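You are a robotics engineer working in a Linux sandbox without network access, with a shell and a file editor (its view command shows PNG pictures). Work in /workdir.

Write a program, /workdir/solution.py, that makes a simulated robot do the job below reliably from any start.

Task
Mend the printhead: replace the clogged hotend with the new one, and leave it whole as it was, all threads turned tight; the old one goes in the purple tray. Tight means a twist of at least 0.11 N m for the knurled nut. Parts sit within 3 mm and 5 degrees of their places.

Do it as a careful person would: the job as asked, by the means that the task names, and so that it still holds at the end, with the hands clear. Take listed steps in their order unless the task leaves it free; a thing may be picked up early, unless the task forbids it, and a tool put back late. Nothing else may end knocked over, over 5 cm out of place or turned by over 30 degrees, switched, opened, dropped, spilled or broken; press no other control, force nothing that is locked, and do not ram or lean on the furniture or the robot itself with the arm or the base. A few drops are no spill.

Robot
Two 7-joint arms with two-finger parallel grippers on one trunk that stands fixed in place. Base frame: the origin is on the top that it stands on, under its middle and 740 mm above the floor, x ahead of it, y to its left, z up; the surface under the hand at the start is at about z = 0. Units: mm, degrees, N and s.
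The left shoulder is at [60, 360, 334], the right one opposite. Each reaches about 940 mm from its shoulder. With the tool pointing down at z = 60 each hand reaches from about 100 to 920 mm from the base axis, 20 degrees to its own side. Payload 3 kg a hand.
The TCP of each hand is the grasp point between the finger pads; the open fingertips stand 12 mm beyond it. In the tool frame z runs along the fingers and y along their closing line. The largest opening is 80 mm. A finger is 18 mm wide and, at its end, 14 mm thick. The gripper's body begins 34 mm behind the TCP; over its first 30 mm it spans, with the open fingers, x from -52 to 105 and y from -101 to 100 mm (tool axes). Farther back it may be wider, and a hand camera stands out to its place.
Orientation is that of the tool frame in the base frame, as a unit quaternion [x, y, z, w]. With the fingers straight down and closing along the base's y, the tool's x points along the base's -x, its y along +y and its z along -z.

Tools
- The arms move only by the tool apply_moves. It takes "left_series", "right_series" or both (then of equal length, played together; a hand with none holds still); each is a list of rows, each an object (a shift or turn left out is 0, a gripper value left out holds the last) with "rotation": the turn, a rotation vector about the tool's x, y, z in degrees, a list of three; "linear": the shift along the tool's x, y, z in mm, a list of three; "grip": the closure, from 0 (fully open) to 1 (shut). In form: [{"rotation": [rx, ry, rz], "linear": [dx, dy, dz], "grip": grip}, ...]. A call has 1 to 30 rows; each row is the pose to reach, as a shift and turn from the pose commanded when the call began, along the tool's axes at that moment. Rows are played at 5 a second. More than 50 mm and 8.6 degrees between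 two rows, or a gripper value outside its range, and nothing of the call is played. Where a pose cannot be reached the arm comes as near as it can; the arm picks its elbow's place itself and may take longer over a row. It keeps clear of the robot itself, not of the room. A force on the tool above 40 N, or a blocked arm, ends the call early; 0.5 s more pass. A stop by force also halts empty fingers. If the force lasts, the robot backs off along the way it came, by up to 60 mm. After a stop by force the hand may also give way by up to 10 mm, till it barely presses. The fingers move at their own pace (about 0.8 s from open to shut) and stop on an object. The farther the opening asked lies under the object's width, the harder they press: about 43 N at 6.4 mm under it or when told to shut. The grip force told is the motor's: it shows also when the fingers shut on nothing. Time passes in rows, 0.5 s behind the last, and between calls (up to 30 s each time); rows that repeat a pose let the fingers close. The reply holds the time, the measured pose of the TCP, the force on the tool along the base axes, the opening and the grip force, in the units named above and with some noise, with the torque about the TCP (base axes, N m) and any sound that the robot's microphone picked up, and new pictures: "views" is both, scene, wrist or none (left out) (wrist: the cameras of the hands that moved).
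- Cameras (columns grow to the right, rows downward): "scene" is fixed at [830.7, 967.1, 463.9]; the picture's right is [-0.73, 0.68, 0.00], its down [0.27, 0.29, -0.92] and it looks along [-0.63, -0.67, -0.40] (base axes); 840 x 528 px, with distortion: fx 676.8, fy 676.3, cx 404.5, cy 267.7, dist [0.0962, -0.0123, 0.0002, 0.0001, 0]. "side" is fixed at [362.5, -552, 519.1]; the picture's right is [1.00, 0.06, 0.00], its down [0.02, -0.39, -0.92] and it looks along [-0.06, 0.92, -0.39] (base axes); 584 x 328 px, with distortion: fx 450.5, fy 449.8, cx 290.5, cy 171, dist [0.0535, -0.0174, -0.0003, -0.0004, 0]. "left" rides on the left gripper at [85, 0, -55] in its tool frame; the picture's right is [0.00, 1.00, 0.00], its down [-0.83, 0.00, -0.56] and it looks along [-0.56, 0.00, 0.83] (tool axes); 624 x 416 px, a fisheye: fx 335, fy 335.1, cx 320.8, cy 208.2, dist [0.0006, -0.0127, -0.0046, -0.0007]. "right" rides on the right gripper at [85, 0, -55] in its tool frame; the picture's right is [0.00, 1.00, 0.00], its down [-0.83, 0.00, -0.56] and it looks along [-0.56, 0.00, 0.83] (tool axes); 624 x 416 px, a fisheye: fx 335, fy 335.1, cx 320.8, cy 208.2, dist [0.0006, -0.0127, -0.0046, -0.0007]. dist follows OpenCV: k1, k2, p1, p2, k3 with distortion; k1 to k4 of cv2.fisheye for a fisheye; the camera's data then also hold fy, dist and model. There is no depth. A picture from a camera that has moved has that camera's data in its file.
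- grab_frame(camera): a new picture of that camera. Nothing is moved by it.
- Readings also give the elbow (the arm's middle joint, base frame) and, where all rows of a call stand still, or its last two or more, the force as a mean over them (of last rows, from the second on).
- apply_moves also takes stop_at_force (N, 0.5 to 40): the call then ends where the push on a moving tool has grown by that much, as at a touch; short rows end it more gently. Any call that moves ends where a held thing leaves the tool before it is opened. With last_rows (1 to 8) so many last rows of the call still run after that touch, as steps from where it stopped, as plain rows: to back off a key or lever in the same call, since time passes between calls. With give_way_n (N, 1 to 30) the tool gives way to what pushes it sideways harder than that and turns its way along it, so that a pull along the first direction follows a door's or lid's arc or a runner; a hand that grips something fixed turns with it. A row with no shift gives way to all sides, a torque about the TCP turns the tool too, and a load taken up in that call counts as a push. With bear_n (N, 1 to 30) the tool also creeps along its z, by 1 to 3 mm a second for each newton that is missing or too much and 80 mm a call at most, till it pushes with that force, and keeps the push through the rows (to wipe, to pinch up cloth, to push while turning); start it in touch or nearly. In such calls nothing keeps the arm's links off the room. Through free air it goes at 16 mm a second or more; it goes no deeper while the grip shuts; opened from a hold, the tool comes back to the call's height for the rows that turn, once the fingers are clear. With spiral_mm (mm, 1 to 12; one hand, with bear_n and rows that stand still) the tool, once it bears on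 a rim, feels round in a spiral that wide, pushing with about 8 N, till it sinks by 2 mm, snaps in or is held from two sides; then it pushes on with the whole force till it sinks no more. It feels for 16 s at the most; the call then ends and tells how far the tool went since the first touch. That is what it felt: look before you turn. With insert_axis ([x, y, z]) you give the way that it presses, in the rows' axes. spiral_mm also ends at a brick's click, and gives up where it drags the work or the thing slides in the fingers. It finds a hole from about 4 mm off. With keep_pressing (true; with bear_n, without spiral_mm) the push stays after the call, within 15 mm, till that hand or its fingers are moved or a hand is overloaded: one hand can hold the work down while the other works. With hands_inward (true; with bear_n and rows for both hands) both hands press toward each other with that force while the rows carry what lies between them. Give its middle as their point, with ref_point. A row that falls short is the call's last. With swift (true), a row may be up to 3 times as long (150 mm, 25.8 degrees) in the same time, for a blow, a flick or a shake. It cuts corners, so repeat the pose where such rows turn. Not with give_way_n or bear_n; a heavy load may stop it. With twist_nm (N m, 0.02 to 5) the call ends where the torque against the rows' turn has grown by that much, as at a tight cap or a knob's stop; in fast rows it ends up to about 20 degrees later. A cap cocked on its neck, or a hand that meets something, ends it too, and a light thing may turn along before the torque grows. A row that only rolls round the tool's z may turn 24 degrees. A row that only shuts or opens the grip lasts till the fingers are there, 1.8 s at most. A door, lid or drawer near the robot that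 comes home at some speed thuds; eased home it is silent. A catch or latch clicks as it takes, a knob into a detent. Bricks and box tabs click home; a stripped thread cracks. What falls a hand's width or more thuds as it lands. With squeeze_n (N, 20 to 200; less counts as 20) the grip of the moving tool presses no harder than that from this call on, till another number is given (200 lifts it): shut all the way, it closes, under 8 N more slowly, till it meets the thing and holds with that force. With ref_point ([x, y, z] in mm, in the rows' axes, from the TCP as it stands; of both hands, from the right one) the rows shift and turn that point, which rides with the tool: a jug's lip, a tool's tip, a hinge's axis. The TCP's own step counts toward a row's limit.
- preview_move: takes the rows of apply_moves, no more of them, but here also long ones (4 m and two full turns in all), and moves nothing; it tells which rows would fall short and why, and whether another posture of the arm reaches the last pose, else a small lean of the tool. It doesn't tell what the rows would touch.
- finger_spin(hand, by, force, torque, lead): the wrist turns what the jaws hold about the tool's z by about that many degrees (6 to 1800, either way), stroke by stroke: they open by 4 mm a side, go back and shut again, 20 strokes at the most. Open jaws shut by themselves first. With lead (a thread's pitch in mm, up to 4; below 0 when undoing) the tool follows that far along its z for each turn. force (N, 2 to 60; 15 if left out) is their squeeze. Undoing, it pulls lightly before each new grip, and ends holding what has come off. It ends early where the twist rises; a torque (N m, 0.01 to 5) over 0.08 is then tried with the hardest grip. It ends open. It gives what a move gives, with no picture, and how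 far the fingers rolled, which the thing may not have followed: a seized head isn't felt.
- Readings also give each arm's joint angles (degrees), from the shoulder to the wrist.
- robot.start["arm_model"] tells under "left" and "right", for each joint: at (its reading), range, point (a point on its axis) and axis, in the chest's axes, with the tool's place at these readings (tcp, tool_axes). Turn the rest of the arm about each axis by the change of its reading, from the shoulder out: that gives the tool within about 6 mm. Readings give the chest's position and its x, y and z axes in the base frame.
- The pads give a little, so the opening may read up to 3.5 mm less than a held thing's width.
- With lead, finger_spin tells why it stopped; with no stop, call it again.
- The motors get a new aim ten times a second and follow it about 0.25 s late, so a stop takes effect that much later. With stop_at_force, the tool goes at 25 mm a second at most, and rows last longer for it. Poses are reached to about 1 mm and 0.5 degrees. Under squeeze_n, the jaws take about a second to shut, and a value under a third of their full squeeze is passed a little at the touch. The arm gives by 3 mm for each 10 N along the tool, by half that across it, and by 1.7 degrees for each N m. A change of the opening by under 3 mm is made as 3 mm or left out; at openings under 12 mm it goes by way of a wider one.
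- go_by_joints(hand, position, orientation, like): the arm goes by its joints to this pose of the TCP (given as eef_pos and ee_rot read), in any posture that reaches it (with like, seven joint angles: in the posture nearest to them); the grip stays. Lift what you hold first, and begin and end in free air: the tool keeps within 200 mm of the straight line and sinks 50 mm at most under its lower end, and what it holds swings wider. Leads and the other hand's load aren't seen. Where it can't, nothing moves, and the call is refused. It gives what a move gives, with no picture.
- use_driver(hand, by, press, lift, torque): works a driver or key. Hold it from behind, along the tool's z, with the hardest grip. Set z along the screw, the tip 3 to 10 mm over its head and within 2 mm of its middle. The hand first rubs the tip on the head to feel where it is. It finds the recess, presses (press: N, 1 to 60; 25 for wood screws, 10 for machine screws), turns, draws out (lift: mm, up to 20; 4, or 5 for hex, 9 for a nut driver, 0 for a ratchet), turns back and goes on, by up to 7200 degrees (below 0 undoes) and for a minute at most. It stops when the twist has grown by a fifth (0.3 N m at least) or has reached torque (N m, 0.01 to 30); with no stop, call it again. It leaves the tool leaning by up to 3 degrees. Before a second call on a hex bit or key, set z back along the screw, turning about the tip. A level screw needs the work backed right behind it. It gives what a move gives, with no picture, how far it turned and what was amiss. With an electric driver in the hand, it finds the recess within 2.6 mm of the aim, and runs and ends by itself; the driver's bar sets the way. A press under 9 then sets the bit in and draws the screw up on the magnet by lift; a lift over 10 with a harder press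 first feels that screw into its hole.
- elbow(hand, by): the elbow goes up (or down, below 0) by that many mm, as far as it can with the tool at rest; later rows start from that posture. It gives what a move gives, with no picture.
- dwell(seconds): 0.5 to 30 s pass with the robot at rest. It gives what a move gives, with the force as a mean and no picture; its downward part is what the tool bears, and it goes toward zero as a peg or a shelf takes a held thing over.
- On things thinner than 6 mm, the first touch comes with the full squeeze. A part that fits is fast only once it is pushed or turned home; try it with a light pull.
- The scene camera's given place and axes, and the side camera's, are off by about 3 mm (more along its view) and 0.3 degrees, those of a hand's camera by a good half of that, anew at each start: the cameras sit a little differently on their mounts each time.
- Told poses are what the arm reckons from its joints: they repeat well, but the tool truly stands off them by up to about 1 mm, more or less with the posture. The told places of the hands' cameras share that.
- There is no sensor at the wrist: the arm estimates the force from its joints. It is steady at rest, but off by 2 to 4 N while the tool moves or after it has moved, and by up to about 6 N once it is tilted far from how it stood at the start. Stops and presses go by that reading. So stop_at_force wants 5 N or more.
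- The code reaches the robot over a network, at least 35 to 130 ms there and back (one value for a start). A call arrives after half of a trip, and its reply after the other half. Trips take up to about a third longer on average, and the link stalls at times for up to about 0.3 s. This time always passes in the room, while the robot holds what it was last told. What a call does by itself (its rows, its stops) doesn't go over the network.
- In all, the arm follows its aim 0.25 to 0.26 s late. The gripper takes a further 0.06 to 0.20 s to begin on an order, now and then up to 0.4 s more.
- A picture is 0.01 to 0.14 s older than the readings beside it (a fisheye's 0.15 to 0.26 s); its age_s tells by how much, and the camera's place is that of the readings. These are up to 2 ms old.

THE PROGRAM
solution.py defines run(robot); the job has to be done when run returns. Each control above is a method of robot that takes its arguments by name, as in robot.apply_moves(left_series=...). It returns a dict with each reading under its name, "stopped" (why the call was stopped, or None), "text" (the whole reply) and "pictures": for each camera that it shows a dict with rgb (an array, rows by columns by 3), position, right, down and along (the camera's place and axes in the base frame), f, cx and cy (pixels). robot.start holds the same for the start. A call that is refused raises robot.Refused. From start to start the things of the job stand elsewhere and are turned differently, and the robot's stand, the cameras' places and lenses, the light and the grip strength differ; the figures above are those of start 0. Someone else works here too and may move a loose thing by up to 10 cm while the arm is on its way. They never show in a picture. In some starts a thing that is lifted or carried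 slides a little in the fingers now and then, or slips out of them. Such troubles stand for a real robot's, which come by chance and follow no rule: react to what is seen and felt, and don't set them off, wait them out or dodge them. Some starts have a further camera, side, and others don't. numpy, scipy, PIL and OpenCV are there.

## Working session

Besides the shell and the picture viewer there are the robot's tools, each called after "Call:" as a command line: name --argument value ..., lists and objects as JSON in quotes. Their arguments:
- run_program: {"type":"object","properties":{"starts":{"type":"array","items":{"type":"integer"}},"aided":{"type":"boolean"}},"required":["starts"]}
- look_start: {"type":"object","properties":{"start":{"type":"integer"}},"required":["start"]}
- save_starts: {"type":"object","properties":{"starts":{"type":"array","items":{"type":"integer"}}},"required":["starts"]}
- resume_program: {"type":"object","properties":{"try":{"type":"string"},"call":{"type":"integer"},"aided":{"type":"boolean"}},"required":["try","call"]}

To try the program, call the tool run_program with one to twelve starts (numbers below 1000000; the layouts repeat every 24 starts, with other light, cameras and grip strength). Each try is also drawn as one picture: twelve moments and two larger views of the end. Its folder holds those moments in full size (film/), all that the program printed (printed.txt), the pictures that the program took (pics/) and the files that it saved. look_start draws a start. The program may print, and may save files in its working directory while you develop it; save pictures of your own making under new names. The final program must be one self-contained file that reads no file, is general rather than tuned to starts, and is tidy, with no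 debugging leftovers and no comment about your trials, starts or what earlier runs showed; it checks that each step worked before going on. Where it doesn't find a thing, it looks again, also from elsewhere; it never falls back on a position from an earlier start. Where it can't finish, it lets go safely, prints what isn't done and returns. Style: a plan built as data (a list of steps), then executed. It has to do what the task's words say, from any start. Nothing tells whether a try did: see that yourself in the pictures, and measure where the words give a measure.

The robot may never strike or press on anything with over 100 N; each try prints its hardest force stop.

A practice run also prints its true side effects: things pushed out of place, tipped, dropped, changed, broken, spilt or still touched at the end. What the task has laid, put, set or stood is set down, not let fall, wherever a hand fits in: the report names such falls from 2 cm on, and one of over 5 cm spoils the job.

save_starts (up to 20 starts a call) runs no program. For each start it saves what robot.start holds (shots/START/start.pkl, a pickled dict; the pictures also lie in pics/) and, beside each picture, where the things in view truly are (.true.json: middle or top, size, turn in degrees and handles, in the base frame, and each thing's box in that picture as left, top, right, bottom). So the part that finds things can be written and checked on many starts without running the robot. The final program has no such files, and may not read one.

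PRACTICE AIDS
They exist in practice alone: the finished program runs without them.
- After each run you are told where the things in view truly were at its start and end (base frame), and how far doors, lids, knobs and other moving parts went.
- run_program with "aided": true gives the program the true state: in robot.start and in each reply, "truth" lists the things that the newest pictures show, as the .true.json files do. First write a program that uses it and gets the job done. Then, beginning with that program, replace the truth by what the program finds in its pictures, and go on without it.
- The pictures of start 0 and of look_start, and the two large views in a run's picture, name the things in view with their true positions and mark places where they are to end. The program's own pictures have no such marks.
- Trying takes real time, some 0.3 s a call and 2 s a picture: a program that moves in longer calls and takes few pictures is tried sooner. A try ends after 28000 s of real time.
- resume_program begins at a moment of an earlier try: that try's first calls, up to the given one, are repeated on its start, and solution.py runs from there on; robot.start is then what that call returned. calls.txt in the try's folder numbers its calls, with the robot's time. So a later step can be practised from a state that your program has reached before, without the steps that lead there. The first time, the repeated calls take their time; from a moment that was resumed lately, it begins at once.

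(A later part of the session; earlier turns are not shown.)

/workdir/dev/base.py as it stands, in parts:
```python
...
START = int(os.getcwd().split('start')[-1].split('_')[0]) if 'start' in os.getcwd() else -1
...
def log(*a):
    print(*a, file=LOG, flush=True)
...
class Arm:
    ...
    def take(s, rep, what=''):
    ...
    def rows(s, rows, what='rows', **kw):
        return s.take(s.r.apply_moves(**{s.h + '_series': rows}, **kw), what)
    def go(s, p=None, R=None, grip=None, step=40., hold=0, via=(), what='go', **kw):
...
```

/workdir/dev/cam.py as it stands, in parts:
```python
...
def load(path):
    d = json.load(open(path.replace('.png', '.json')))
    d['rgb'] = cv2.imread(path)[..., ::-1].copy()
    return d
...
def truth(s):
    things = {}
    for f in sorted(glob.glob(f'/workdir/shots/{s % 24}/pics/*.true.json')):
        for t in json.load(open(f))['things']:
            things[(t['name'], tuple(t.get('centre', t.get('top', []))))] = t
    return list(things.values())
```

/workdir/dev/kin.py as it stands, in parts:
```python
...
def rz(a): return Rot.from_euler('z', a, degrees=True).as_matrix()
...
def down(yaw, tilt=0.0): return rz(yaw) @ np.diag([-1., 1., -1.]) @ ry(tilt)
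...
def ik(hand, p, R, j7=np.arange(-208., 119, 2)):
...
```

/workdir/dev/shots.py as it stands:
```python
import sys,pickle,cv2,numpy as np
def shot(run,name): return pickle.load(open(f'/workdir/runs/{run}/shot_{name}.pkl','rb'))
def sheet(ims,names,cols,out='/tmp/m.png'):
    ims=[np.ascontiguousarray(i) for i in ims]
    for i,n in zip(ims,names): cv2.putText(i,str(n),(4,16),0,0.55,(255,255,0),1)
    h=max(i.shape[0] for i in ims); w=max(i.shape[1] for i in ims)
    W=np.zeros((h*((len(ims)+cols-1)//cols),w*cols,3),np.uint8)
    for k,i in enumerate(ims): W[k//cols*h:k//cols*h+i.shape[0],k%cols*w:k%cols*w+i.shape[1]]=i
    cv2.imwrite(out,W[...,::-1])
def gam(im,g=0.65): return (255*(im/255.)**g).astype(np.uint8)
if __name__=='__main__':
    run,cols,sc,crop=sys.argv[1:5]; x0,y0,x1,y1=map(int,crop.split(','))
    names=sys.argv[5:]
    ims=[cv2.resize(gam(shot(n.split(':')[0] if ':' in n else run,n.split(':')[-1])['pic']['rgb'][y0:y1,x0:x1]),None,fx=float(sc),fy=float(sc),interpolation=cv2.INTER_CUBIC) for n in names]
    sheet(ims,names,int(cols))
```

```bash
cd /workdir; python3 - <<'E'
import sys,pickle; sys.path.insert(0,'/workdir/dev')
from kin import *
np.set_printoptions(precision=0,suppress=True,linewidth=200)
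for r,z in [(330,105),(300,150),(300,105),(270,150),(270,105),(270,60),(270,12),(245,150),(245,105),(245,60),(220,105),(180,12),(180,100),(140,12),(140,150),(195,30)]:
    Q,E,W=ik('right',[60+r,-360,z],down(0),np.arange(-180,1,15.))
    k=(np.abs(Q[:,0])<100)&(E[:,2]>500)
    print('r,z',r,z); print(np.c_[Q,E-[60,-360,0],W-[60,-360,0]][k])
E
```

```text
r,z 330 105
[[ -35.   20.   42.  138.  152.  -30. -150.  168.  -49.  610.  406.   44.  312.]
 [ -48.   25.   58.  140.  138.  -33. -135.  169.  -83.  601.  392.   62.  312.]
 [ -74.  -34.   90.  163.   66.   38.  -45.   30.  193.  596.  268.   62.  312.]
 [ -68.  -16.   79.  166.   44.   23.  -30.   48.   97.  642.  254.   44.  312.]
 [ -48.   -8.   55.  168.   22.   18.  -15.   52.   43.  654.  245.   23.  312.]
 [   0.   -5.    0.  169.    0.   17.    0.   53.    0.  656.  242.    0.  312.]]
r,z 300 150
[[-59. -54.  76. 168.  68.  57. -45. -57. 249. 538. 238.  62. 357.]
 [-42. -31.  55. 171.  45.  37. -30. -45. 132. 629. 224.  44. 357.]
 [-22. -24.  28. 173.  23.  30. -15. -41.  59. 653. 215.  23. 357.]
 [  0. -22.   0. 174.   0.  28.   0. -40.   0. 658. 212.   0. 357.]]
r,z 300 105
[[ -39.   16.   46.  144.  153.  -27. -150.  150.  -44.  621.  376.   44.  312.]
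 [ -52.   21.   62.  146.  140.  -30. -135.  151.  -73.  614.  362.   62.  312.]
 [ -65.  -34.   84.  168.   68.   37.  -45.    3.  189.  601.  238.   62.  312.]
 [ -52.  -17.   66.  171.   45.   22.  -30.   23.   93.  646.  224.   44.  312.]
 [ -29.  -11.   36.  173.   23.   17.  -15.   28.   40.  657.  215.   23.  312.]
 [   0.  -10.    0.  174.    0.   16.    0.   29.    0.  659.  212.    0.  312.]]
r,z 270 150
[[ -79.   13.   88.  149.  155.  -33. -150.   95.  -60.  641.  346.   44.  357.]
 [ -53.  -60.   74.  173.   70.   62.  -45.  -97.  257.  511.  208.   62.  357.]]
r,z 270 105
[[ -45.   13.   52.  149.  155.  -25. -150.  132.  -39.  630.  346.   44.  312.]
 [ -57.   18.   68.  151.  141.  -27. -135.  132.  -65.  625.  332.   62.  312.]
 [ -65.   25.   78.  154.  127.  -32. -120.  135. -102.  613.  314.   76.  312.]
 [ -56.  -36.   79.  173.   70.   38.  -45.  -29.  189.  599.  208.   62.  312.]]
r,z 270 60
[[  84.   10.  -65.  171.   65.   10.  -45.   84.   81.  639.  208.   62.  267.]
 [ -17.   18.   24.  148.  155.  -17. -150.  170.  -17.  612.  346.   44.  267.]
 [ -27.   19.   36.  150.  142.  -18. -135.  169.  -30.  612.  332.   62.  267.]
 [ -37.   21.   49.  153.  129.  -20. -120.  168.  -48.  610.  314.   76.  267.]
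 [ -48.   26.   62.  156.  114.  -25. -105.  170.  -82.  601.  293.   85.  267.]
 [ -96.  -10.  115.  171.   65.   10.  -45.   84.   81.  639.  208.   62.  267.]]
r,z 270 12
[[ -39.   33.   51.  161.   83.  -25.  -75.  208.  -86.  571.  247.   85.  219.]
 [ -21.   23.   35.  165.   73.  -14.  -60.  191.  -21.  598.  226.   76.  219.]
 [ -16.   21.   29.  168.   57.  -12.  -45.  183.  -11.  604.  208.   62.  219.]
 [ -12.   19.   22.  171.   39.  -11.  -30.  177.   -7.  608.  194.   44.  219.]
 [  -7.   18.   12.  173.   20.  -11.  -15.  173.   -3.  611.  185.   23.  219.]
 [   0.   17.    0.  174.    0.  -11.    0.  172.    0.  612.  182.    0.  219.]
 [  -3.   25.    9.  146.  156.  -10. -150.  209.    4.  585.  346.   44.  219.]
 [  -4.   25.   14.  148.  143.   -9. -135.  207.    6.  587.  332.   62.  219.]
 [  -4.   24.   17.  151.  131.   -9. -120.  203.    9.  590.  314.   76.  219.]
 [  -4.   23.   19.  154.  118.   -8. -105.  198.   13.  593.  293.   85.  219.]
 [   0.   22.   17.  157.  105.   -6.  -90.  190.   24.  598.  270.   88.  219.]
 [  42.   21.  -21.  161.   97.    7.  -75.  158.  102.  601.  247.   85.  219.]]
r,z 245 150
[[ -95.   13.  103.  154.  155.  -31. -150.   76.  -58.  646.  321.   44.  357.]
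 [  85.  -13.  -77.  154.  155.  -31. -150.   76.  -58.  646.  321.   44.  357.]]
r,z 245 105
[[ -53.   11.   61.  154.  155.  -23. -150.  116.  -35.  637.  321.   44.  312.]
 [ -64.   15.   75.  156.  143.  -25. -135.  116.  -58.  634.  307.   62.  312.]
 [ -71.   22.   84.  159.  129.  -29. -120.  119.  -91.  624.  289.   76.  312.]]
r,z 245 60
[[ -16.   15.   23.  153.  156.  -15. -150.  158.  -11.  620.  321.   44.  267.]
 [ -25.   16.   35.  155.  144.  -15. -135.  156.  -20.  620.  307.   62.  267.]
 [ -34.   17.   47.  157.  131.  -16. -120.  155.  -32.  620.  289.   76.  267.]
 [ -45.   20.   60.  161.  117.  -19. -105.  155.  -53.  617.  268.   85.  267.]
 [ -59.   32.   73.  164.  100.  -31.  -90.  164. -121.  589.  245.   88.  267.]]
r,z 220 105
[[ -67.    9.   75.  158.  156.  -21. -150.  100.  -31.  643.  296.   44.  312.]
 [ -74.   13.   86.  160.  144.  -23. -135.  100.  -52.  641.  282.   62.  312.]
 [ -78.   19.   92.  163.  131.  -26. -120.  102.  -81.  634.  264.   76.  312.]]
r,z 180 12
[[  11.   20.   -1.  161.  160.    1. -150.  180.   33.  604.  256.   44.  219.]
 [  18.   19.   -4.  163.  150.    2. -135.  174.   52.  606.  242.   62.  219.]
 [  29.   19.  -10.  165.  140.    5. -120.  163.   76.  607.  224.   76.  219.]
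 [  46.   19.  -21.  168.  131.    9. -105.  144.  107.  607.  203.   85.  219.]
 [  70.   23.  -38.  171.  123.   16.  -90.  111.  154.  600.  180.   88.  219.]]
r,z 180 100
[[ -96.    7.  105.  165.  158.  -17. -150.   78.  -24.  650.  256.   44.  307.]
 [ -93.   10.  106.  167.  147.  -19. -135.   77.  -39.  649.  242.   62.  307.]
 [ -91.   15.  107.  170.  135.  -21. -120.   78.  -60.  645.  224.   76.  307.]
 [ -88.   22.  107.  172.  122.  -25. -105.   83.  -93.  636.  203.   85.  307.]
 [  84.   -7.  -75.  165.  158.  -17. -150.   78.  -24.  650.  256.   44.  307.]
 [  87.  -10.  -74.  167.  147.  -19. -135.   77.  -39.  649.  242.   62.  307.]
 [  89.  -15.  -73.  170.  135.  -21. -120.   78.  -60.  645.  224.   76.  307.]
 [  92.  -22.  -73.  172.  122.  -25. -105.   83.  -93.  636.  203.   85.  307.]]
r,z 140 12
[[  18.   18.   -6.  168.  162.    6. -150.  170.   46.  609.  216.   44.  219.]
 [  29.   18.  -11.  169.  154.    8. -135.  160.   72.  609.  202.   62.  219.]
 [  44.   18.  -19.  171.  145.   10. -120.  144.  101.  609.  184.   76.  219.]
 [  62.   20.  -30.  173.  138.   15. -105.  119.  136.  606.  163.   85.  219.]]
r,z 140 150
[[  37.  -22.  -26.  172.  160.  -29. -150.  -18.  -59.  655.  216.   44.  357.]
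 [  52.  -27.  -36.  174.  150.  -32. -135.  -12.  -94.  647.  202.   62.  357.]]
r,z 195 30
[[   4.   16.    5.  160.  159.   -4. -150.  166.   18.  615.  271.   44.  237.]
 [   7.   16.    6.  162.  148.   -3. -135.  162.   28.  616.  257.   62.  237.]
 [  13.   15.    5.  164.  137.   -2. -120.  154.   41.  619.  239.   76.  237.]
 [  24.   14.   -3.  167.  127.    1. -105.  143.   60.  622.  218.   85.  237.]
 [  50.   14.  -24.  170.  117.    6.  -90.  121.   93.  623.  195.   88.  237.]
 [  89.   22.  -55.  174.  110.   19.  -75.   71.  161.  609.  172.   85.  237.]
 [ -91.  -22.  125.  174.  110.   19.  -75.   71.  161.  609.  172.   85.  237.]]
```

```bash
cd /workdir; grep -v -E "^\[|^        " runs/006_start4/log.txt | sed -E 's/F \[[^]]*\] M \[[^]]*\]//' | cut -c1-210 | head -48; python3 - <<'E'
import sys,pickle; sys.path.insert(0,'/workdir/dev')
from kin import *
np.set_printoptions(precision=0,suppress=True,linewidth=200)
for r,z in [(270,140),(270,105),(270,60),(245,140),(245,105),(245,60),(220,105),(220,60),(350,60),(350,12),(400,12)]:
    Q,E,W=ik('right',[60+r,-360,z],down(0),np.arange(-100,-30,5.))
    k=(Q[:,1]<0)&(Q[:,5]>0)&(E[:,2]>300)
    print('r,z',r,z); print(np.c_[Q,E-[60,-360,0],W-[60,-360,0]][k])
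E
```

```text
   0.0    0s start      [ 381.4 -557.1  319.1]  w 80.0 0.1 q [-32, -30, 1, 150, 0, 60, -32]
   3.4    7s go         [ 572.1 -363.1  159.9]  w 80.0 0.0 q [-15, 10, 14, 135, -4, 36, -25]
   6.3    8s go         [ 572.1 -362.5  150. ]  w 80.0 0.1 q [-28, 12, 27, 135, -10, 35, -111]
   8.9    8s go         [ 572.5 -363.6  149.8]  w 80.0 0.0 q [-37, 14, 36, 135, -14, 34, -178]
  10.5    5s go         [ 580.5 -335.5  130.2]  w 28.3 0.1 q [-33, 18, 34, 133, -18, 33, -173]
  13.5    7s wind       [ 580.7 -335.5  130.6]  w 28.3 0.0 q [10, 15, -7, 134, 3, 32, 86]
  14.5    5s go         [ 580.4 -335.4  105.1]  w 28.3 0.1 q [10, 18, -6, 134, 4, 28, 84]
  21.0   52s stroke     [ 580.4 -335.3  105.7]  w 25.0 0.1 q [10, 18, -7, 134, 5, 28, 84]
  27.2   48s stroke     [ 580.9 -335.3  106.3]  w 25.3 0.1 q [11, 18, -7, 133, 5, 29, 84]
  33.5   51s stroke     [ 580.4 -335.5  106.6]  w 25.0 0.1 q [11, 18, -7, 134, 5, 28, 84]
  39.6   34s stroke     [ 580.6 -335.6  107.7]  w 25.2 0.1 q [10, 18, -7, 134, 5, 29, 84]
  46.1   40s stroke     [ 580.2 -335.7  108.2]  w 25.0 0.1 q [10, 18, -7, 134, 5, 28, 84]
  52.4   34s stroke     [ 580.7 -335.8  108.4]  w 25.3 0.1 q [10, 18, -7, 134, 5, 29, 84]
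  58.7   37s stroke     [ 580.6 -335.5  109.1]  w 25.0 0.1 q [10, 18, -7, 133, 4, 29, 85]
  65.1   39s stroke     [ 580.4 -335.4  109. ]  w 25.4 0.0 q [11, 18, -8, 134, 5, 29, 84]
  68.7   40s stroke     [ 580.2 -335.1  109.5]  w 17.1 19.7 q [-42, 24, 42, 132, -30, 33, -180]
  70.0   13s go         [ 580.5 -335.3  124.5]  w 17.1 18.8 q [-43, 22, 44, 132, -27, 34, -181]
  75.1   22s go         [ 580.1 -335.7  134.6]  w 17.1 19.2 q [-14, 15, 16, 133, -7, 33, -21]
  77.1   10s go         [ 500.6 -199.2   38.4]  w 17.1 19.7 q [1, 24, 15, 141, -21, 17, 7]
  78.2    7s go         [ 499.8 -200.1   14.1]  w 17.1 19.2 q [4, 28, 12, 140, -23, 14, 9]
  79.4    4s grip 31    [ 499.8 -200.2   14.1]  w 31.0 0.1 q [4, 28, 12, 140, -23, 14, 9]
  80.5    2s go         [ 500.  -200.6   70.3]  w 31.0 0.0 q [-2, 19, 19, 143, -17, 20, 4]
  82.6    6s go         [ 565.4 -388.3  129.5]  w 28.1 0.1 q [-19, 13, 16, 136, -6, 31, -27]
  84.4    3s wind       [ 565.1 -388.3  129.6]  w 28.1 0.0 q [-1, 13, -3, 136, 1, 31, 95]
  85.4    2s go         [ 563.3 -388.8  106. ]  w 28.1 0.0 q [-1, 16, -2, 137, 2, 28, 94]
  91.9   68s stroke     [ 563.5 -389.3  106.1]  w 25.2 0.1 q [-2, 16, -1, 137, 2, 27, 95]
  98.3   82s stroke     [ 563.3 -388.9  107. ]  w 25.1 0.1 q [-2, 16, -1, 137, 1, 28, 95]
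 104.8   63s stroke     [ 563.4 -389.1  107.5]  w 25.3 0.0 q [-3, 16, -1, 137, 1, 28, 96]
 111.3   88s stroke     [ 563.5 -389.1  108.3]  w 25.0 0.1 q [-2, 16, -1, 137, 1, 28, 95]
 117.7   80s stroke     [ 563.5 -389.   109.2]  w 25.2 0.1 q [-3, 16, -1, 136, 1, 28, 96]
 124.1   81s stroke     [ 563.6 -389.3  109.5]  w 25.3 0.0 q [-3, 15, -1, 137, 1, 28, 95]
 130.3   58s stroke     [ 563.7 -388.8  110.2]  w 25.0 0.0 q [-2, 15, -1, 136, 1, 28, 95]
 136.5   60s stroke     [ 563.4 -388.7  109.9]  w 25.4 0.0 q [-1, 15, -2, 137, 1, 28, 95]
 140.1   56s stroke     [ 564.  -389.2  110.9]  w 17.1 19.8 q [-53, 23, 47, 135, -31, 33, -171]
 141.5   22s go         [ 563.7 -388.7  125.4]  w 17.1 20.0 q [-55, 21, 49, 135, -28, 34, -172]
 146.2   20s go         [ 563.4 -388.9  135.1]  w 17.1 19.2 q [-27, 13, 23, 137, -10, 32, -24]
 148.6    9s go         [ 545.  -174.1   40.2]  w 17.1 19.5 q [-5, 30, 22, 131, -28, 24, 13]
 149.7    7s go         [ 545.8 -175.3   16.2]  w 17.1 20.0 q [-3, 34, 20, 129, -30, 21, 14]
 151.3    4s grip 31    [ 545.8 -175.2   16.2]  w 31.0 0.0 q [-3, 34, 20, 129, -30, 22, 14]
 152.5    2s go         [ 544.9 -174.5   67.3]  w 31.0 0.0 q [-7, 26, 25, 132, -25, 26, 10]
 155.3    7s go         [ 570.6 -363.4  150.5]  w 60.0 0.0 q [-44, 15, 43, 135, -18, 36, -16]
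 156.4    5s go         [ 571.7 -362.   101.3]  w 60.0 0.1 q [-39, 22, 36, 134, -27, 31, -9]
 157.4    2s go         [ 571.4 -362.    96.4]  w 60.0 0.1 q [-39, 23, 36, 134, -27, 30, -9]
 158.4    7s grip 46    [ 571.4 -362.    96.6]  w 49.3 23.5 q [-39, 23, 36, 134, -27, 30, -9]
 160.2   18s go         [ 571.  -362.6  121.7]  w 49.3 23.6 q [-41, 19, 39, 135, -23, 32, -12]
 162.4   23s go         [ 479.7 -280.4   37.9]  w 49.3 23.7 q [-26, 23, 28, 147, -42, 16, 14]
 163.7   38s go         [ 480.2 -279.8   28.3]  w 49.3 24.0 q [-21, 24, 24, 146, -47, 15, 20] stops so far: 1, the hardest at 40 N stopped in row 2 (right hand): the force on the tool passed its limit at 40 N (
 164.7   23s grip 63    [ 480.5 -280.1   27.8]  w 63.2 0.0 q [-21, 25, 24, 146, -46, 15, 19] stops so far: 1, the hardest at 40 N
r,z 270 140
[[-58. -81.  84. 172.  83.  81. -50. -94. 307. 394. 213.  67. 347.]
 [-53. -56.  75. 173.  71.  58. -45. -87. 247. 529. 208.  62. 347.]]
r,z 270 105
[[-60. -55.  87. 172.  82.  55. -50. -57. 262. 520. 213.  67. 312.]
 [-56. -36.  79. 173.  70.  38. -45. -29. 189. 599. 208.  62. 312.]]
r,z 270 60
[[ -80.  -26.  105.  169.   82.   26.  -55.   51.  170.  608.  220.   72.  267.]
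 [ -89.  -15.  110.  170.   72.   15.  -50.   75.  110.  632.  213.   67.  267.]
 [ -96.  -10.  115.  171.   65.   10.  -45.   84.   81.  639.  208.   62.  267.]
 [-103.   -7.  120.  173.   58.    7.  -40.   87.   62.  642.  203.   57.  267.]
 [-110.   -5.  126.  174.   51.    5.  -35.   89.   49.  644.  198.   50.  267.]
 [ -67.  -66.  103.  169.   98.   64.  -55.  -43.  304.  444.  220.   72.  267.]]
r,z 245 140
[]
r,z 245 105
[]
r,z 245 60
[[-77. -19. 102. 173.  82.  19. -55.  51. 135. 627. 195.  72. 267.]
 [-63. -59. 102. 173.  98.  57. -55. -55. 285. 483. 195.  72. 267.]]
r,z 220 105
[]
r,z 220 60
[]
r,z 350 60
[[ -86.  -53.  105.  156.   86.   51.  -55.   60.  271.  506.  300.   72.  267.]
 [ -97.  -30.  114.  157.   72.   29.  -50.   99.  177.  590.  293.   67.  267.]
 [-105.  -23.  120.  158.   64.   22.  -45.  111.  135.  610.  288.   62.  267.]
 [-113.  -18.  126.  159.   56.   17.  -40.  117.  106.  620.  283.   57.  267.]
 [-121.  -15.  133.  160.   49.   14.  -35.  121.   85.  625.  278.   50.  267.]
 [ -81.  -72.  103.  156.   94.   68.  -55.   29.  315.  417.  300.   72.  267.]]
r,z 350 12
[[-107.  -40.  126.  152.   87.   31.  -60.  133.  211.  545.  306.   76.  219.]
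 [-133.  -26.  148.  153.   74.   14.  -55.  169.  120.  586.  300.   72.  219.]
 [-145.  -23.  160.  155.   66.    9.  -50.  177.   88.  594.  293.   67.  219.]
 [ -97.  -51.  119.  152.   93.   43.  -60.  106.  258.  503.  306.   76.  219.]
 [ -81.  -84.  111.  153.  106.   75.  -55.   25.  326.  340.  300.   72.  219.]]
r,z 400 12
[[-112.  -43.  127.  145.   80.   33.  -55.  156.  207.  533.  350.   72.  219.]
 [-128.  -32.  141.  146.   69.   21.  -50.  178.  145.  567.  343.   67.  219.]
 [-138.  -28.  150.  147.   61.   16.  -45.  186.  112.  578.  338.   62.  219.]
 [-146.  -26.  157.  148.   54.   12.  -40.  191.   89.  584.  333.   57.  219.]
 [-153.  -25.  163.  149.   47.   10.  -35.  193.   71.  587.  328.   50.  219.]
 [ -91.  -78.  110.  145.  100.   69.  -55.   81.  314.  372.  350.   72.  219.]]
```

```bash
cd /workdir; python3 - <<'E'
import pickle,numpy as np,sys
sys.path.insert(0,'dev')
from cam import *
from shots import *
ims=[];names=[]
for k in (1,5,8,16,20):
    for n in ('003_left','004_right','005_scene'):
        p=load(f'runs/005_start{k}/pics/{n}.png'); im=p['rgb']
        im=cv2.resize(im,(520,int(520*im.shape[0]/im.shape[1])),interpolation=cv2.INTER_AREA)
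        ims.append(gam(im,.8));names.append(f'{k} {n}')
sheet(ims,names,3)
from kin import rz
for k in range(24):
    T=truth(k); N=[t['centre'][:2] for t in T if t['name']=='knurled nut']
    pic=pickle.load(open(f'shots/{k}/start.pkl','rb'))['pictures']
    print(k,[(int(np.hypot(x-60,y-360)),int(np.hypot(x-60,y+360))) for x,y in N],np.round(pic['scene']['position']),np.round(pic['side']['position']))
E
```

```text
0 [(327, 933), (282, 878)] [831. 967. 464.] [ 362. -552.  519.]
1 [(804, 527), (780, 559)] [ 108. 1000.  368.] [818. -71. 946.]
2 [(204, 689), (149, 683)] [ 119. 1100.  405.] [735. 924. 405.]
3 [(305, 927), (250, 889)] [ 907. 1334.  534.] [-165. -409.  490.]
4 [(903, 504), (869, 521)] [367. 559. 334.] [ 696. -143.  976.]
5 [(668, 472), (617, 439)] [1582. -310.  484.] [751. -62. 966.]
6 [(251, 694), (197, 680)] [ 742. 1310.  466.] [ 52.  87. 992.]
7 [(341, 868), (293, 861)] [1014.  660.  409.] [ 627. 1391.  467.]
8 [(932, 588), (900, 605)] [ 1335. -1052.   548.] [594. 612. 445.]
9 [(755, 488), (729, 524)] [451. 658. 335.] [ 650.  220. 1272.]
10 [(946, 648), (891, 603)] [1397. -235.  334.] [2136. -240.  460.]
11 [(334, 947), (292, 936)] [1128. 1224.  403.] [-617.  301.  459.]
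12 [(274, 818), (220, 777)] [654. 993. 390.] [ 406. -100. 1301.]
13 [(592, 480), (541, 454)] [ 609. 1096.  583.] [ 713.  -48. 1032.]
14 [(790, 430), (739, 433)] [1204. -459.  368.] [ 398.  -80. 1033.]
15 [(884, 544), (828, 522)] [1384. -477.  419.] [ 848. -273. 1024.]
16 [(244, 640), (235, 589)] [ 208. -672.  389.] [ 800. -434.  389.]
17 [(245, 596), (269, 539)] [ 389. -647.  435.] [ -66.  137. 1008.]
18 [(297, 808), (259, 824)] [1187. 1351.  406.] [1301.  585.  684.]
19 [(295, 898), (239, 853)] [ 143. 1122.  320.] [ 359. -517.  620.]
20 [(474, 299), (419, 335)] [ 670. -820.  417.] [ 386.  -94. 1096.]
21 [(743, 502), (693, 510)] [1203. -438.  399.] [736. -92. 980.]
22 [(949, 664), (903, 661)] [1305. -596.  312.] [342. 546. 312.]
23 [(861, 570), (856, 614)] [264. 537. 488.] [ 602.   43. 1006.]
```

View /tmp/m.png

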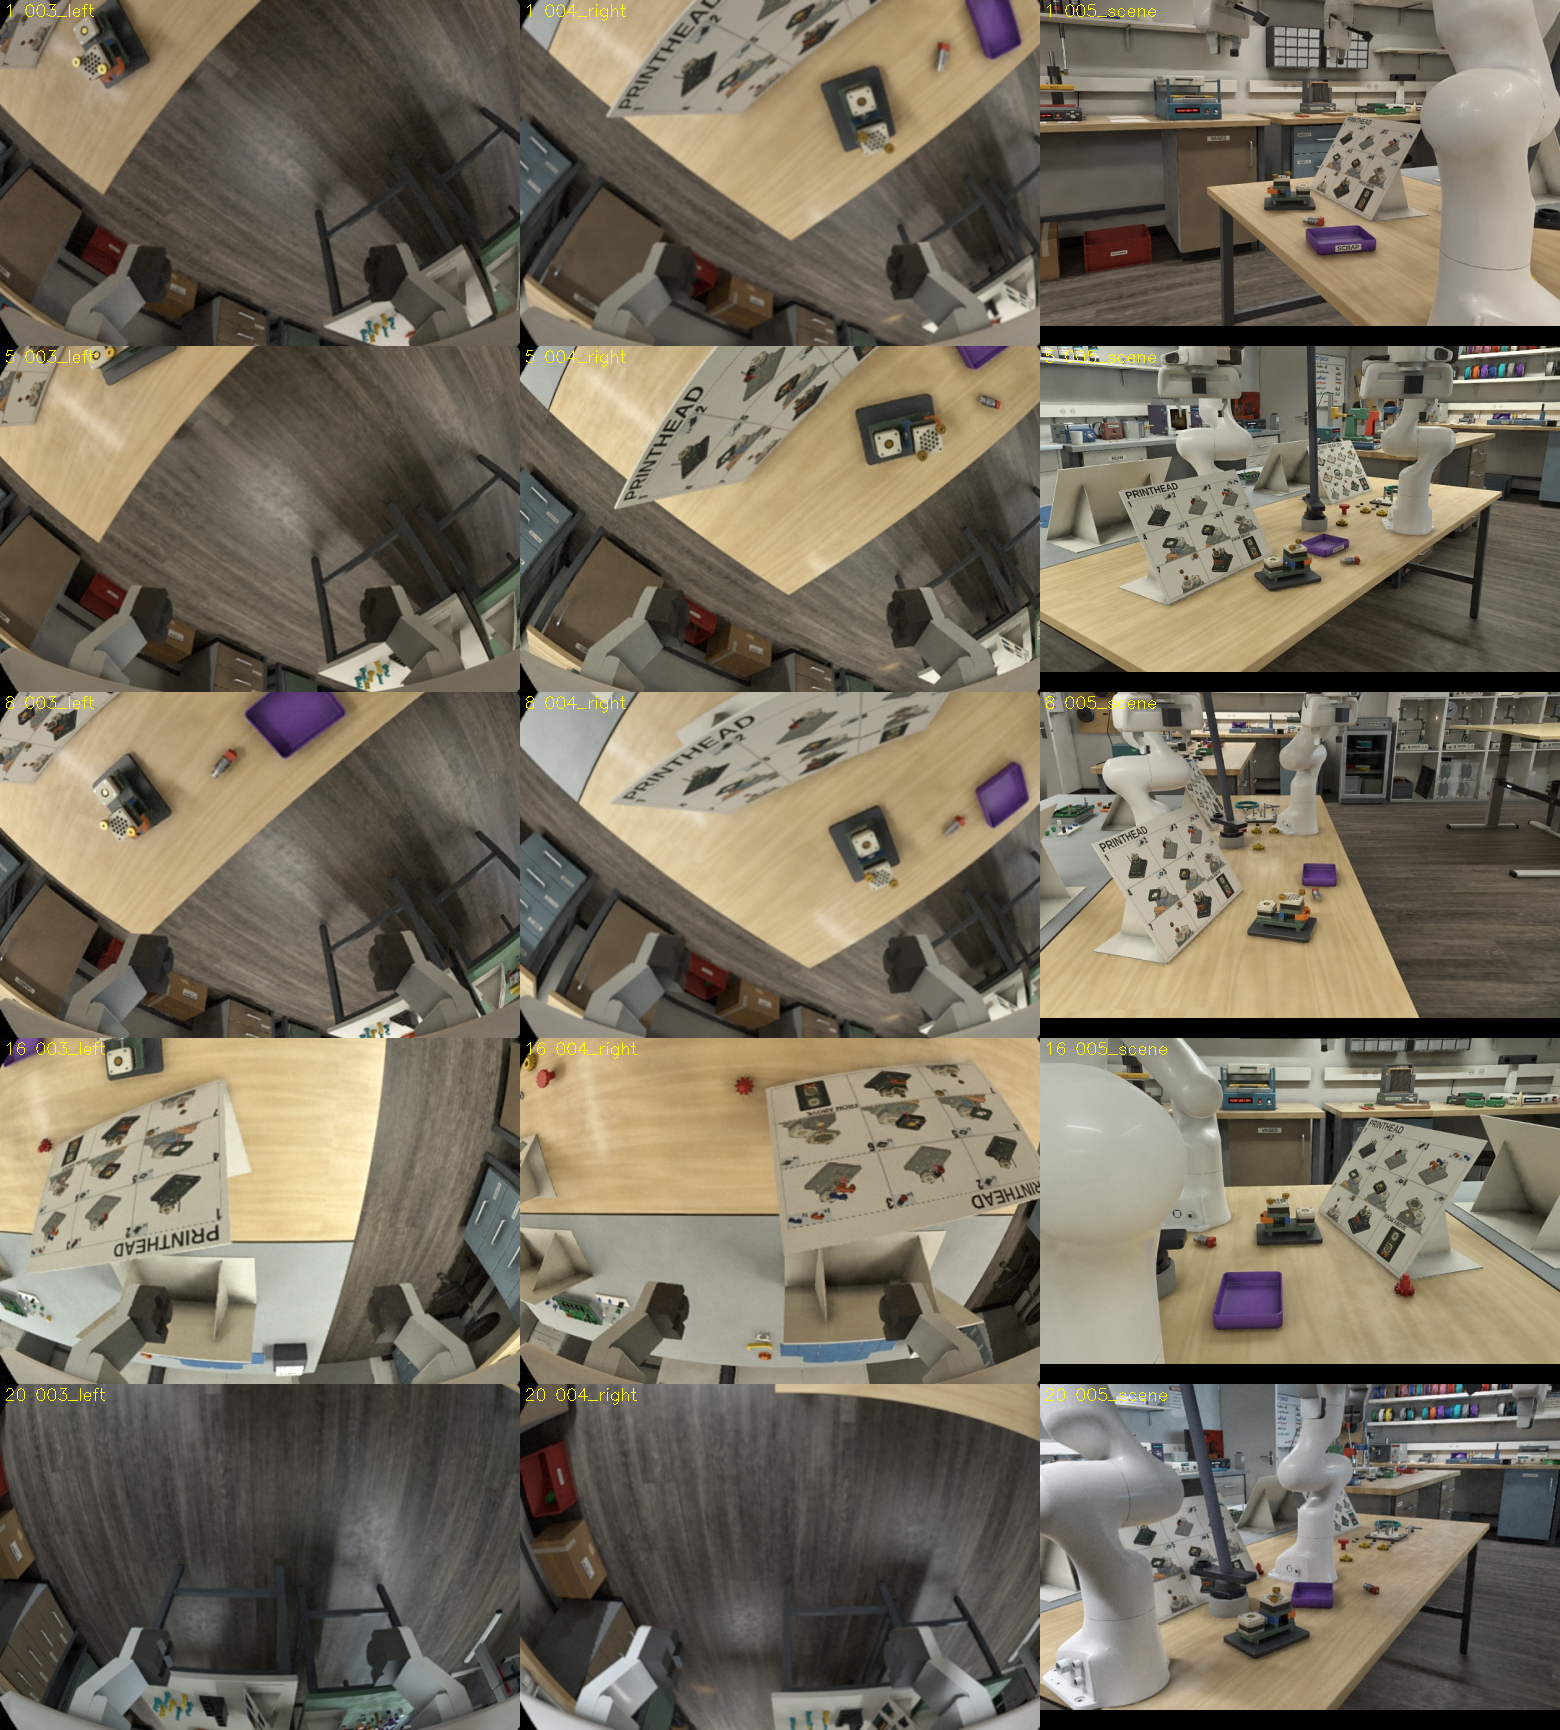

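```bash
cd /workdir; cat > dev/e6.py <<'E'
def run(robot):
    var = START // 24 % 4
    r = [220, 250, 280, 305][var]
    a = Arm(robot, 'left'); az = 30
    S = np.array([60, 360, 0.]); u = rz(az)[:, 0]; v = rz(az)[:, 1]
    P = lambda r, z, s=0: S + r * u + s * v + [0, 0, z]
    def joints(p, R, like, what='joints'):
        log('        like', np.round(like).astype(int).tolist())
        try:
            a.take(robot.go_by_joints(hand='left', position=list(map(float, p)), orientation=Rot.from_matrix(R).as_quat().tolist(), like=list(map(float, like))), what)
            log('        err', (a.p - p).round(2), Rot.from_matrix(R.T @ a.R).as_rotvec(degrees=True).round(2))
        except robot.Refused as e:
            log('REFUSED', e)
    def roll(t):
        n = int(np.ceil(abs(t) / 24)); p = a.p.copy()
        a.rows([{'rotation': [0, 0, t * (i + 1) / n]} for i in range(n)], 'roll %d' % t); log('        moved', (a.p - p).round(2), 'tilt', a.R[:2, 2].round(3))
    def posture(p, R, flipped):
        Q, E, W = ik('left', p, R)
        if flipped: c = np.abs(np.abs(Q[:, 4]) - 150) + 0.3 * np.abs(Q[:, 2]) + 1000 * (Q[:, 1] < 0) + 0.1 * np.abs(Q[:, 6] + 45)
        else: c = np.abs(Q[:, 4]) + np.abs(Q[:, 2])
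        return Q[np.argmin(c)]
    R0 = down(az); joints(P(400, 250), R0, posture(P(400, 250), R0, 0))
    a.go(P(r, 130), R0, what='naive'); a.go(P(r, 105), what='naive'); roll(-100); roll(200); roll(-100); a.go(P(r, 60), R0); a.go(P(r, 130), R0)
    joints(P(380, 200), R0, posture(P(380, 200), R0, 0))
    R1 = down(az + 100 * (1 if var % 2 else -1))
    q = posture(P(r, 125), R1, 1); joints(P(r, 125), R1, q, 'flip')
    a.go(P(r, 105), R1)
    sg = 1 if a.q[6] < -45 else -1
    roll(-sg * 100); roll(sg * 100); roll(a.q[6] - 90); roll(260); roll(-260)
    a.rows([{'rotation': [0, 0, 24 * i]} for i in list(range(1, 11)) + list(range(9, -1, -1))], 'stroke')
    a.rows([{'rotation': [0, 0, 24 * i]} for i in list(range(1, 11)) + list(range(9, -1, -1))], 'stroke')
    joints(P(r, 125), R1, q, 'flip')
    a.go(P(r, 60), R1, step=10); a.go(P(r, 130), R1, step=10); a.go(P(r - 25, 125, 25), R1); a.go(P(r + 20, 115, -25), R1); a.go(P(r, 125), R1)
    joints(P(420, 70, 100), R1, posture(P(420, 70, 100), R1, 0), 'normal')
    joints(P(r, 125), R1, q, 'flip')
    a.go(P(r + 60, 40, 150), R1); a.go(P(r + 60, 13, 150), R1); a.go(P(r, 125), R1)
    rr = [125, 140, 165, 190][var]
    q = posture(P(rr, 80), R0 @ rz(180), 1); joints(P(rr, 80), R0 @ rz(180), q, 'near'); a.go(P(rr, 12)); a.go(P(rr, 80))
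    q = posture(P(rr, 80), R0, 1); joints(P(rr, 80), R0, q, 'near'); a.go(P(rr, 12)); a.go(P(rr, 80))
    print('done', a.rep['clock'])
E
cat dev/base.py dev/kin.py dev/e6.py > solution.py
```

```text
(no output)
```

Call:
run_program --starts '[1,25,49,73]' --aided true

```text
start 1: the program ran to its end; ended at 70 s after 35 calls; force stops 0; side effects: none; picture: runs/008_start1/film.png
truly, at the start (base frame, mm): head carriage middle [565.0, -240.0, 51.0], turned 113.0 degrees; new hotend middle [436.0, -85.0, 11.0], turned -92.0 degrees; neck clamp middle [569.0, -239.0, 52.0], turned 113.0 degrees; cooling duct middle [614.0, -220.0, 52.0], turned 113.0 degrees; fan shroud middle [588.0, -231.0, 64.0], turned 113.0 degrees; head fan middle [588.0, -231.0, 76.0], turned 113.0 degrees; fan grille middle [588.0, -231.0, 88.0], turned 113.0 degrees; knurled nut middle [577.0, -257.0, 98.0], turned 113.0 degrees; knurled nut middle [598.0, -205.0, 98.0], turned 113.0 degrees; clogged hotend middle [591.0, -230.0, 45.0], turned 113.0 degrees; purple tray top [336.0, 39.0, 4.0], turned -146.0 degrees; leaflet middle [365.0, -383.0, 133.0], turned 131.0 degrees; purple tray middle [336.0, 39.0, 14.0], turned -146.0 degrees
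truly, at the end (base frame, mm): head carriage middle [565.0, -240.0, 51.0], turned 113.0 degrees; new hotend middle [436.0, -85.0, 11.0], turned -92.0 degrees; neck clamp middle [569.0, -239.0, 52.0], turned 113.0 degrees; cooling duct middle [614.0, -220.0, 52.0], turned 113.0 degrees; fan shroud middle [588.0, -231.0, 64.0], turned 113.0 degrees; head fan middle [588.0, -231.0, 76.0], turned 113.0 degrees; fan grille middle [588.0, -231.0, 88.0], turned 113.0 degrees; knurled nut middle [577.0, -257.0, 98.0], turned 113.0 degrees; knurled nut middle [598.0, -205.0, 98.0], turned 113.0 degrees; clogged hotend middle [591.0, -230.0, 45.0], turned 113.0 degrees; purple tray top [336.0, 39.0, 4.0], turned -146.0 degrees; leaflet middle [365.0, -383.0, 133.0], turned 131.0 degrees; planet gear middle [-32.0, 117.0, 11.0], turned 136.0 degrees; purple tray middle [336.0, 39.0, 14.0], turned -146.0 degrees
done 69.4

start 25: the program ran to its end; ended at 70 s after 35 calls; force stops 0; side effects: none; picture: runs/008_start25/film.png
truly, at the start (base frame, mm): head carriage middle [565.0, -240.0, 51.0], turned 113.0 degrees; new hotend middle [436.0, -85.0, 11.0], turned -92.0 degrees; neck clamp middle [569.0, -239.0, 52.0], turned 113.0 degrees; cooling duct middle [614.0, -220.0, 52.0], turned 113.0 degrees; fan shroud middle [588.0, -231.0, 64.0], turned 113.0 degrees; head fan middle [588.0, -231.0, 76.0], turned 113.0 degrees; fan grille middle [588.0, -231.0, 88.0], turned 113.0 degrees; knurled nut middle [577.0, -257.0, 98.0], turned 113.0 degrees; knurled nut middle [598.0, -205.0, 98.0], turned 113.0 degrees; clogged hotend middle [591.0, -230.0, 45.0], turned 113.0 degrees; purple tray top [336.0, 39.0, 4.0], turned -146.0 degrees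; leaflet middle [365.0, -383.0, 133.0], turned 131.0 degrees; purple tray middle [336.0, 39.0, 14.0], turned -146.0 degrees
truly, at the end (base frame, mm): head carriage middle [565.0, -240.0, 51.0], turned 113.0 degrees; new hotend middle [436.0, -85.0, 11.0], turned -92.0 degrees; neck clamp middle [569.0, -239.0, 52.0], turned 113.0 degrees; cooling duct middle [614.0, -220.0, 52.0], turned 113.0 degrees; fan shroud middle [588.0, -231.0, 64.0], turned 113.0 degrees; head fan middle [588.0, -231.0, 76.0], turned 113.0 degrees; fan grille middle [588.0, -231.0, 88.0], turned 113.0 degrees; knurled nut middle [577.0, -257.0, 98.0], turned 113.0 degrees; knurled nut middle [598.0, -205.0, 98.0], turned 113.0 degrees; clogged hotend middle [591.0, -230.0, 45.0], turned 113.0 degrees; purple tray top [336.0, 39.0, 4.0], turned -146.0 degrees; leaflet middle [365.0, -383.0, 133.0], turned 131.0 degrees; planet gear middle [-157.0, 324.0, 11.0], turned 135.0 degrees; purple tray middle [336.0, 39.0, 14.0], turned -146.0 degrees; planet gear middle [-32.0, 117.0, 11.0], turned 136.0 degrees
done 69.5

start 49: the program ran to its end; ended at 66 s after 35 calls; force stops 0; side effects: none; picture: runs/008_start49/film.png
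truly, at the start (base frame, mm): head carriage middle [565.0, -240.0, 51.0], turned 113.0 degrees; new hotend middle [436.0, -85.0, 11.0], turned -92.0 degrees; neck clamp middle [569.0, -239.0, 52.0], turned 113.0 degrees; cooling duct middle [614.0, -220.0, 52.0], turned 113.0 degrees; fan shroud middle [588.0, -231.0, 64.0], turned 113.0 degrees; head fan middle [588.0, -231.0, 76.0], turned 113.0 degrees; fan grille middle [588.0, -231.0, 88.0], turned 113.0 degrees; knurled nut middle [577.0, -257.0, 98.0], turned 113.0 degrees; knurled nut middle [598.0, -205.0, 98.0], turned 113.0 degrees; clogged hotend middle [591.0, -230.0, 45.0], turned 113.0 degrees; purple tray top [336.0, 39.0, 4.0], turned -146.0 degrees; leaflet middle [365.0, -383.0, 133.0], turned 131.0 degrees; purple tray middle [336.0, 39.0, 14.0], turned -146.0 degrees
truly, at the end (base frame, mm): head carriage middle [565.0, -240.0, 51.0], turned 113.0 degrees; new hotend middle [436.0, -85.0, 11.0], turned -92.0 degrees; neck clamp middle [569.0, -239.0, 52.0], turned 113.0 degrees; cooling duct middle [614.0, -220.0, 52.0], turned 113.0 degrees; fan shroud middle [588.0, -231.0, 64.0], turned 113.0 degrees; head fan middle [588.0, -231.0, 76.0], turned 113.0 degrees; fan grille middle [588.0, -231.0, 88.0], turned 113.0 degrees; knurled nut middle [577.0, -257.0, 98.0], turned 113.0 degrees; knurled nut middle [598.0, -205.0, 98.0], turned 113.0 degrees; clogged hotend middle [591.0, -230.0, 45.0], turned 113.0 degrees; purple tray top [336.0, 39.0, 4.0], turned -146.0 degrees; leaflet middle [365.0, -383.0, 133.0], turned 131.0 degrees; purple tray middle [336.0, 39.0, 14.0], turned -146.0 degrees
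done 65.8

start 73: the program ran to its end; ended at 80 s after 35 calls; force stops 0; side effects: none; picture: runs/008_start73/film.png
truly, at the start (base frame, mm): head carriage middle [565.0, -240.0, 51.0], turned 113.0 degrees; new hotend middle [436.0, -85.0, 11.0], turned -92.0 degrees; neck clamp middle [569.0, -239.0, 52.0], turned 113.0 degrees; cooling duct middle [614.0, -220.0, 52.0], turned 113.0 degrees; fan shroud middle [588.0, -231.0, 64.0], turned 113.0 degrees; head fan middle [588.0, -231.0, 76.0], turned 113.0 degrees; fan grille middle [588.0, -231.0, 88.0], turned 113.0 degrees; knurled nut middle [577.0, -257.0, 98.0], turned 113.0 degrees; knurled nut middle [598.0, -205.0, 98.0], turned 113.0 degrees; clogged hotend middle [591.0, -230.0, 45.0], turned 113.0 degrees; purple tray top [336.0, 39.0, 4.0], turned -146.0 degrees; leaflet middle [365.0, -383.0, 133.0], turned 131.0 degrees; purple tray middle [336.0, 39.0, 14.0], turned -146.0 degrees
truly, at the end (base frame, mm): head carriage middle [565.0, -240.0, 51.0], turned 113.0 degrees; new hotend middle [436.0, -85.0, 11.0], turned -92.0 degrees; neck clamp middle [569.0, -239.0, 52.0], turned 113.0 degrees; cooling duct middle [614.0, -220.0, 52.0], turned 113.0 degrees; fan shroud middle [588.0, -231.0, 64.0], turned 113.0 degrees; head fan middle [588.0, -231.0, 76.0], turned 113.0 degrees; fan grille middle [588.0, -231.0, 88.0], turned 113.0 degrees; knurled nut middle [577.0, -257.0, 98.0], turned 113.0 degrees; knurled nut middle [598.0, -205.0, 98.0], turned 113.0 degrees; clogged hotend middle [591.0, -230.0, 45.0], turned 113.0 degrees; purple tray top [336.0, 39.0, 4.0], turned -146.0 degrees; leaflet middle [365.0, -383.0, 133.0], turned 131.0 degrees;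 planet gear middle [-157.0, 324.0, 11.0], turned 135.0 degrees; planet gear middle [-32.0, 117.0, 11.0], turned 136.0 degrees; purple tray middle [336.0, 39.0, 14.0], turned -146.0 degrees
done 79.6
```

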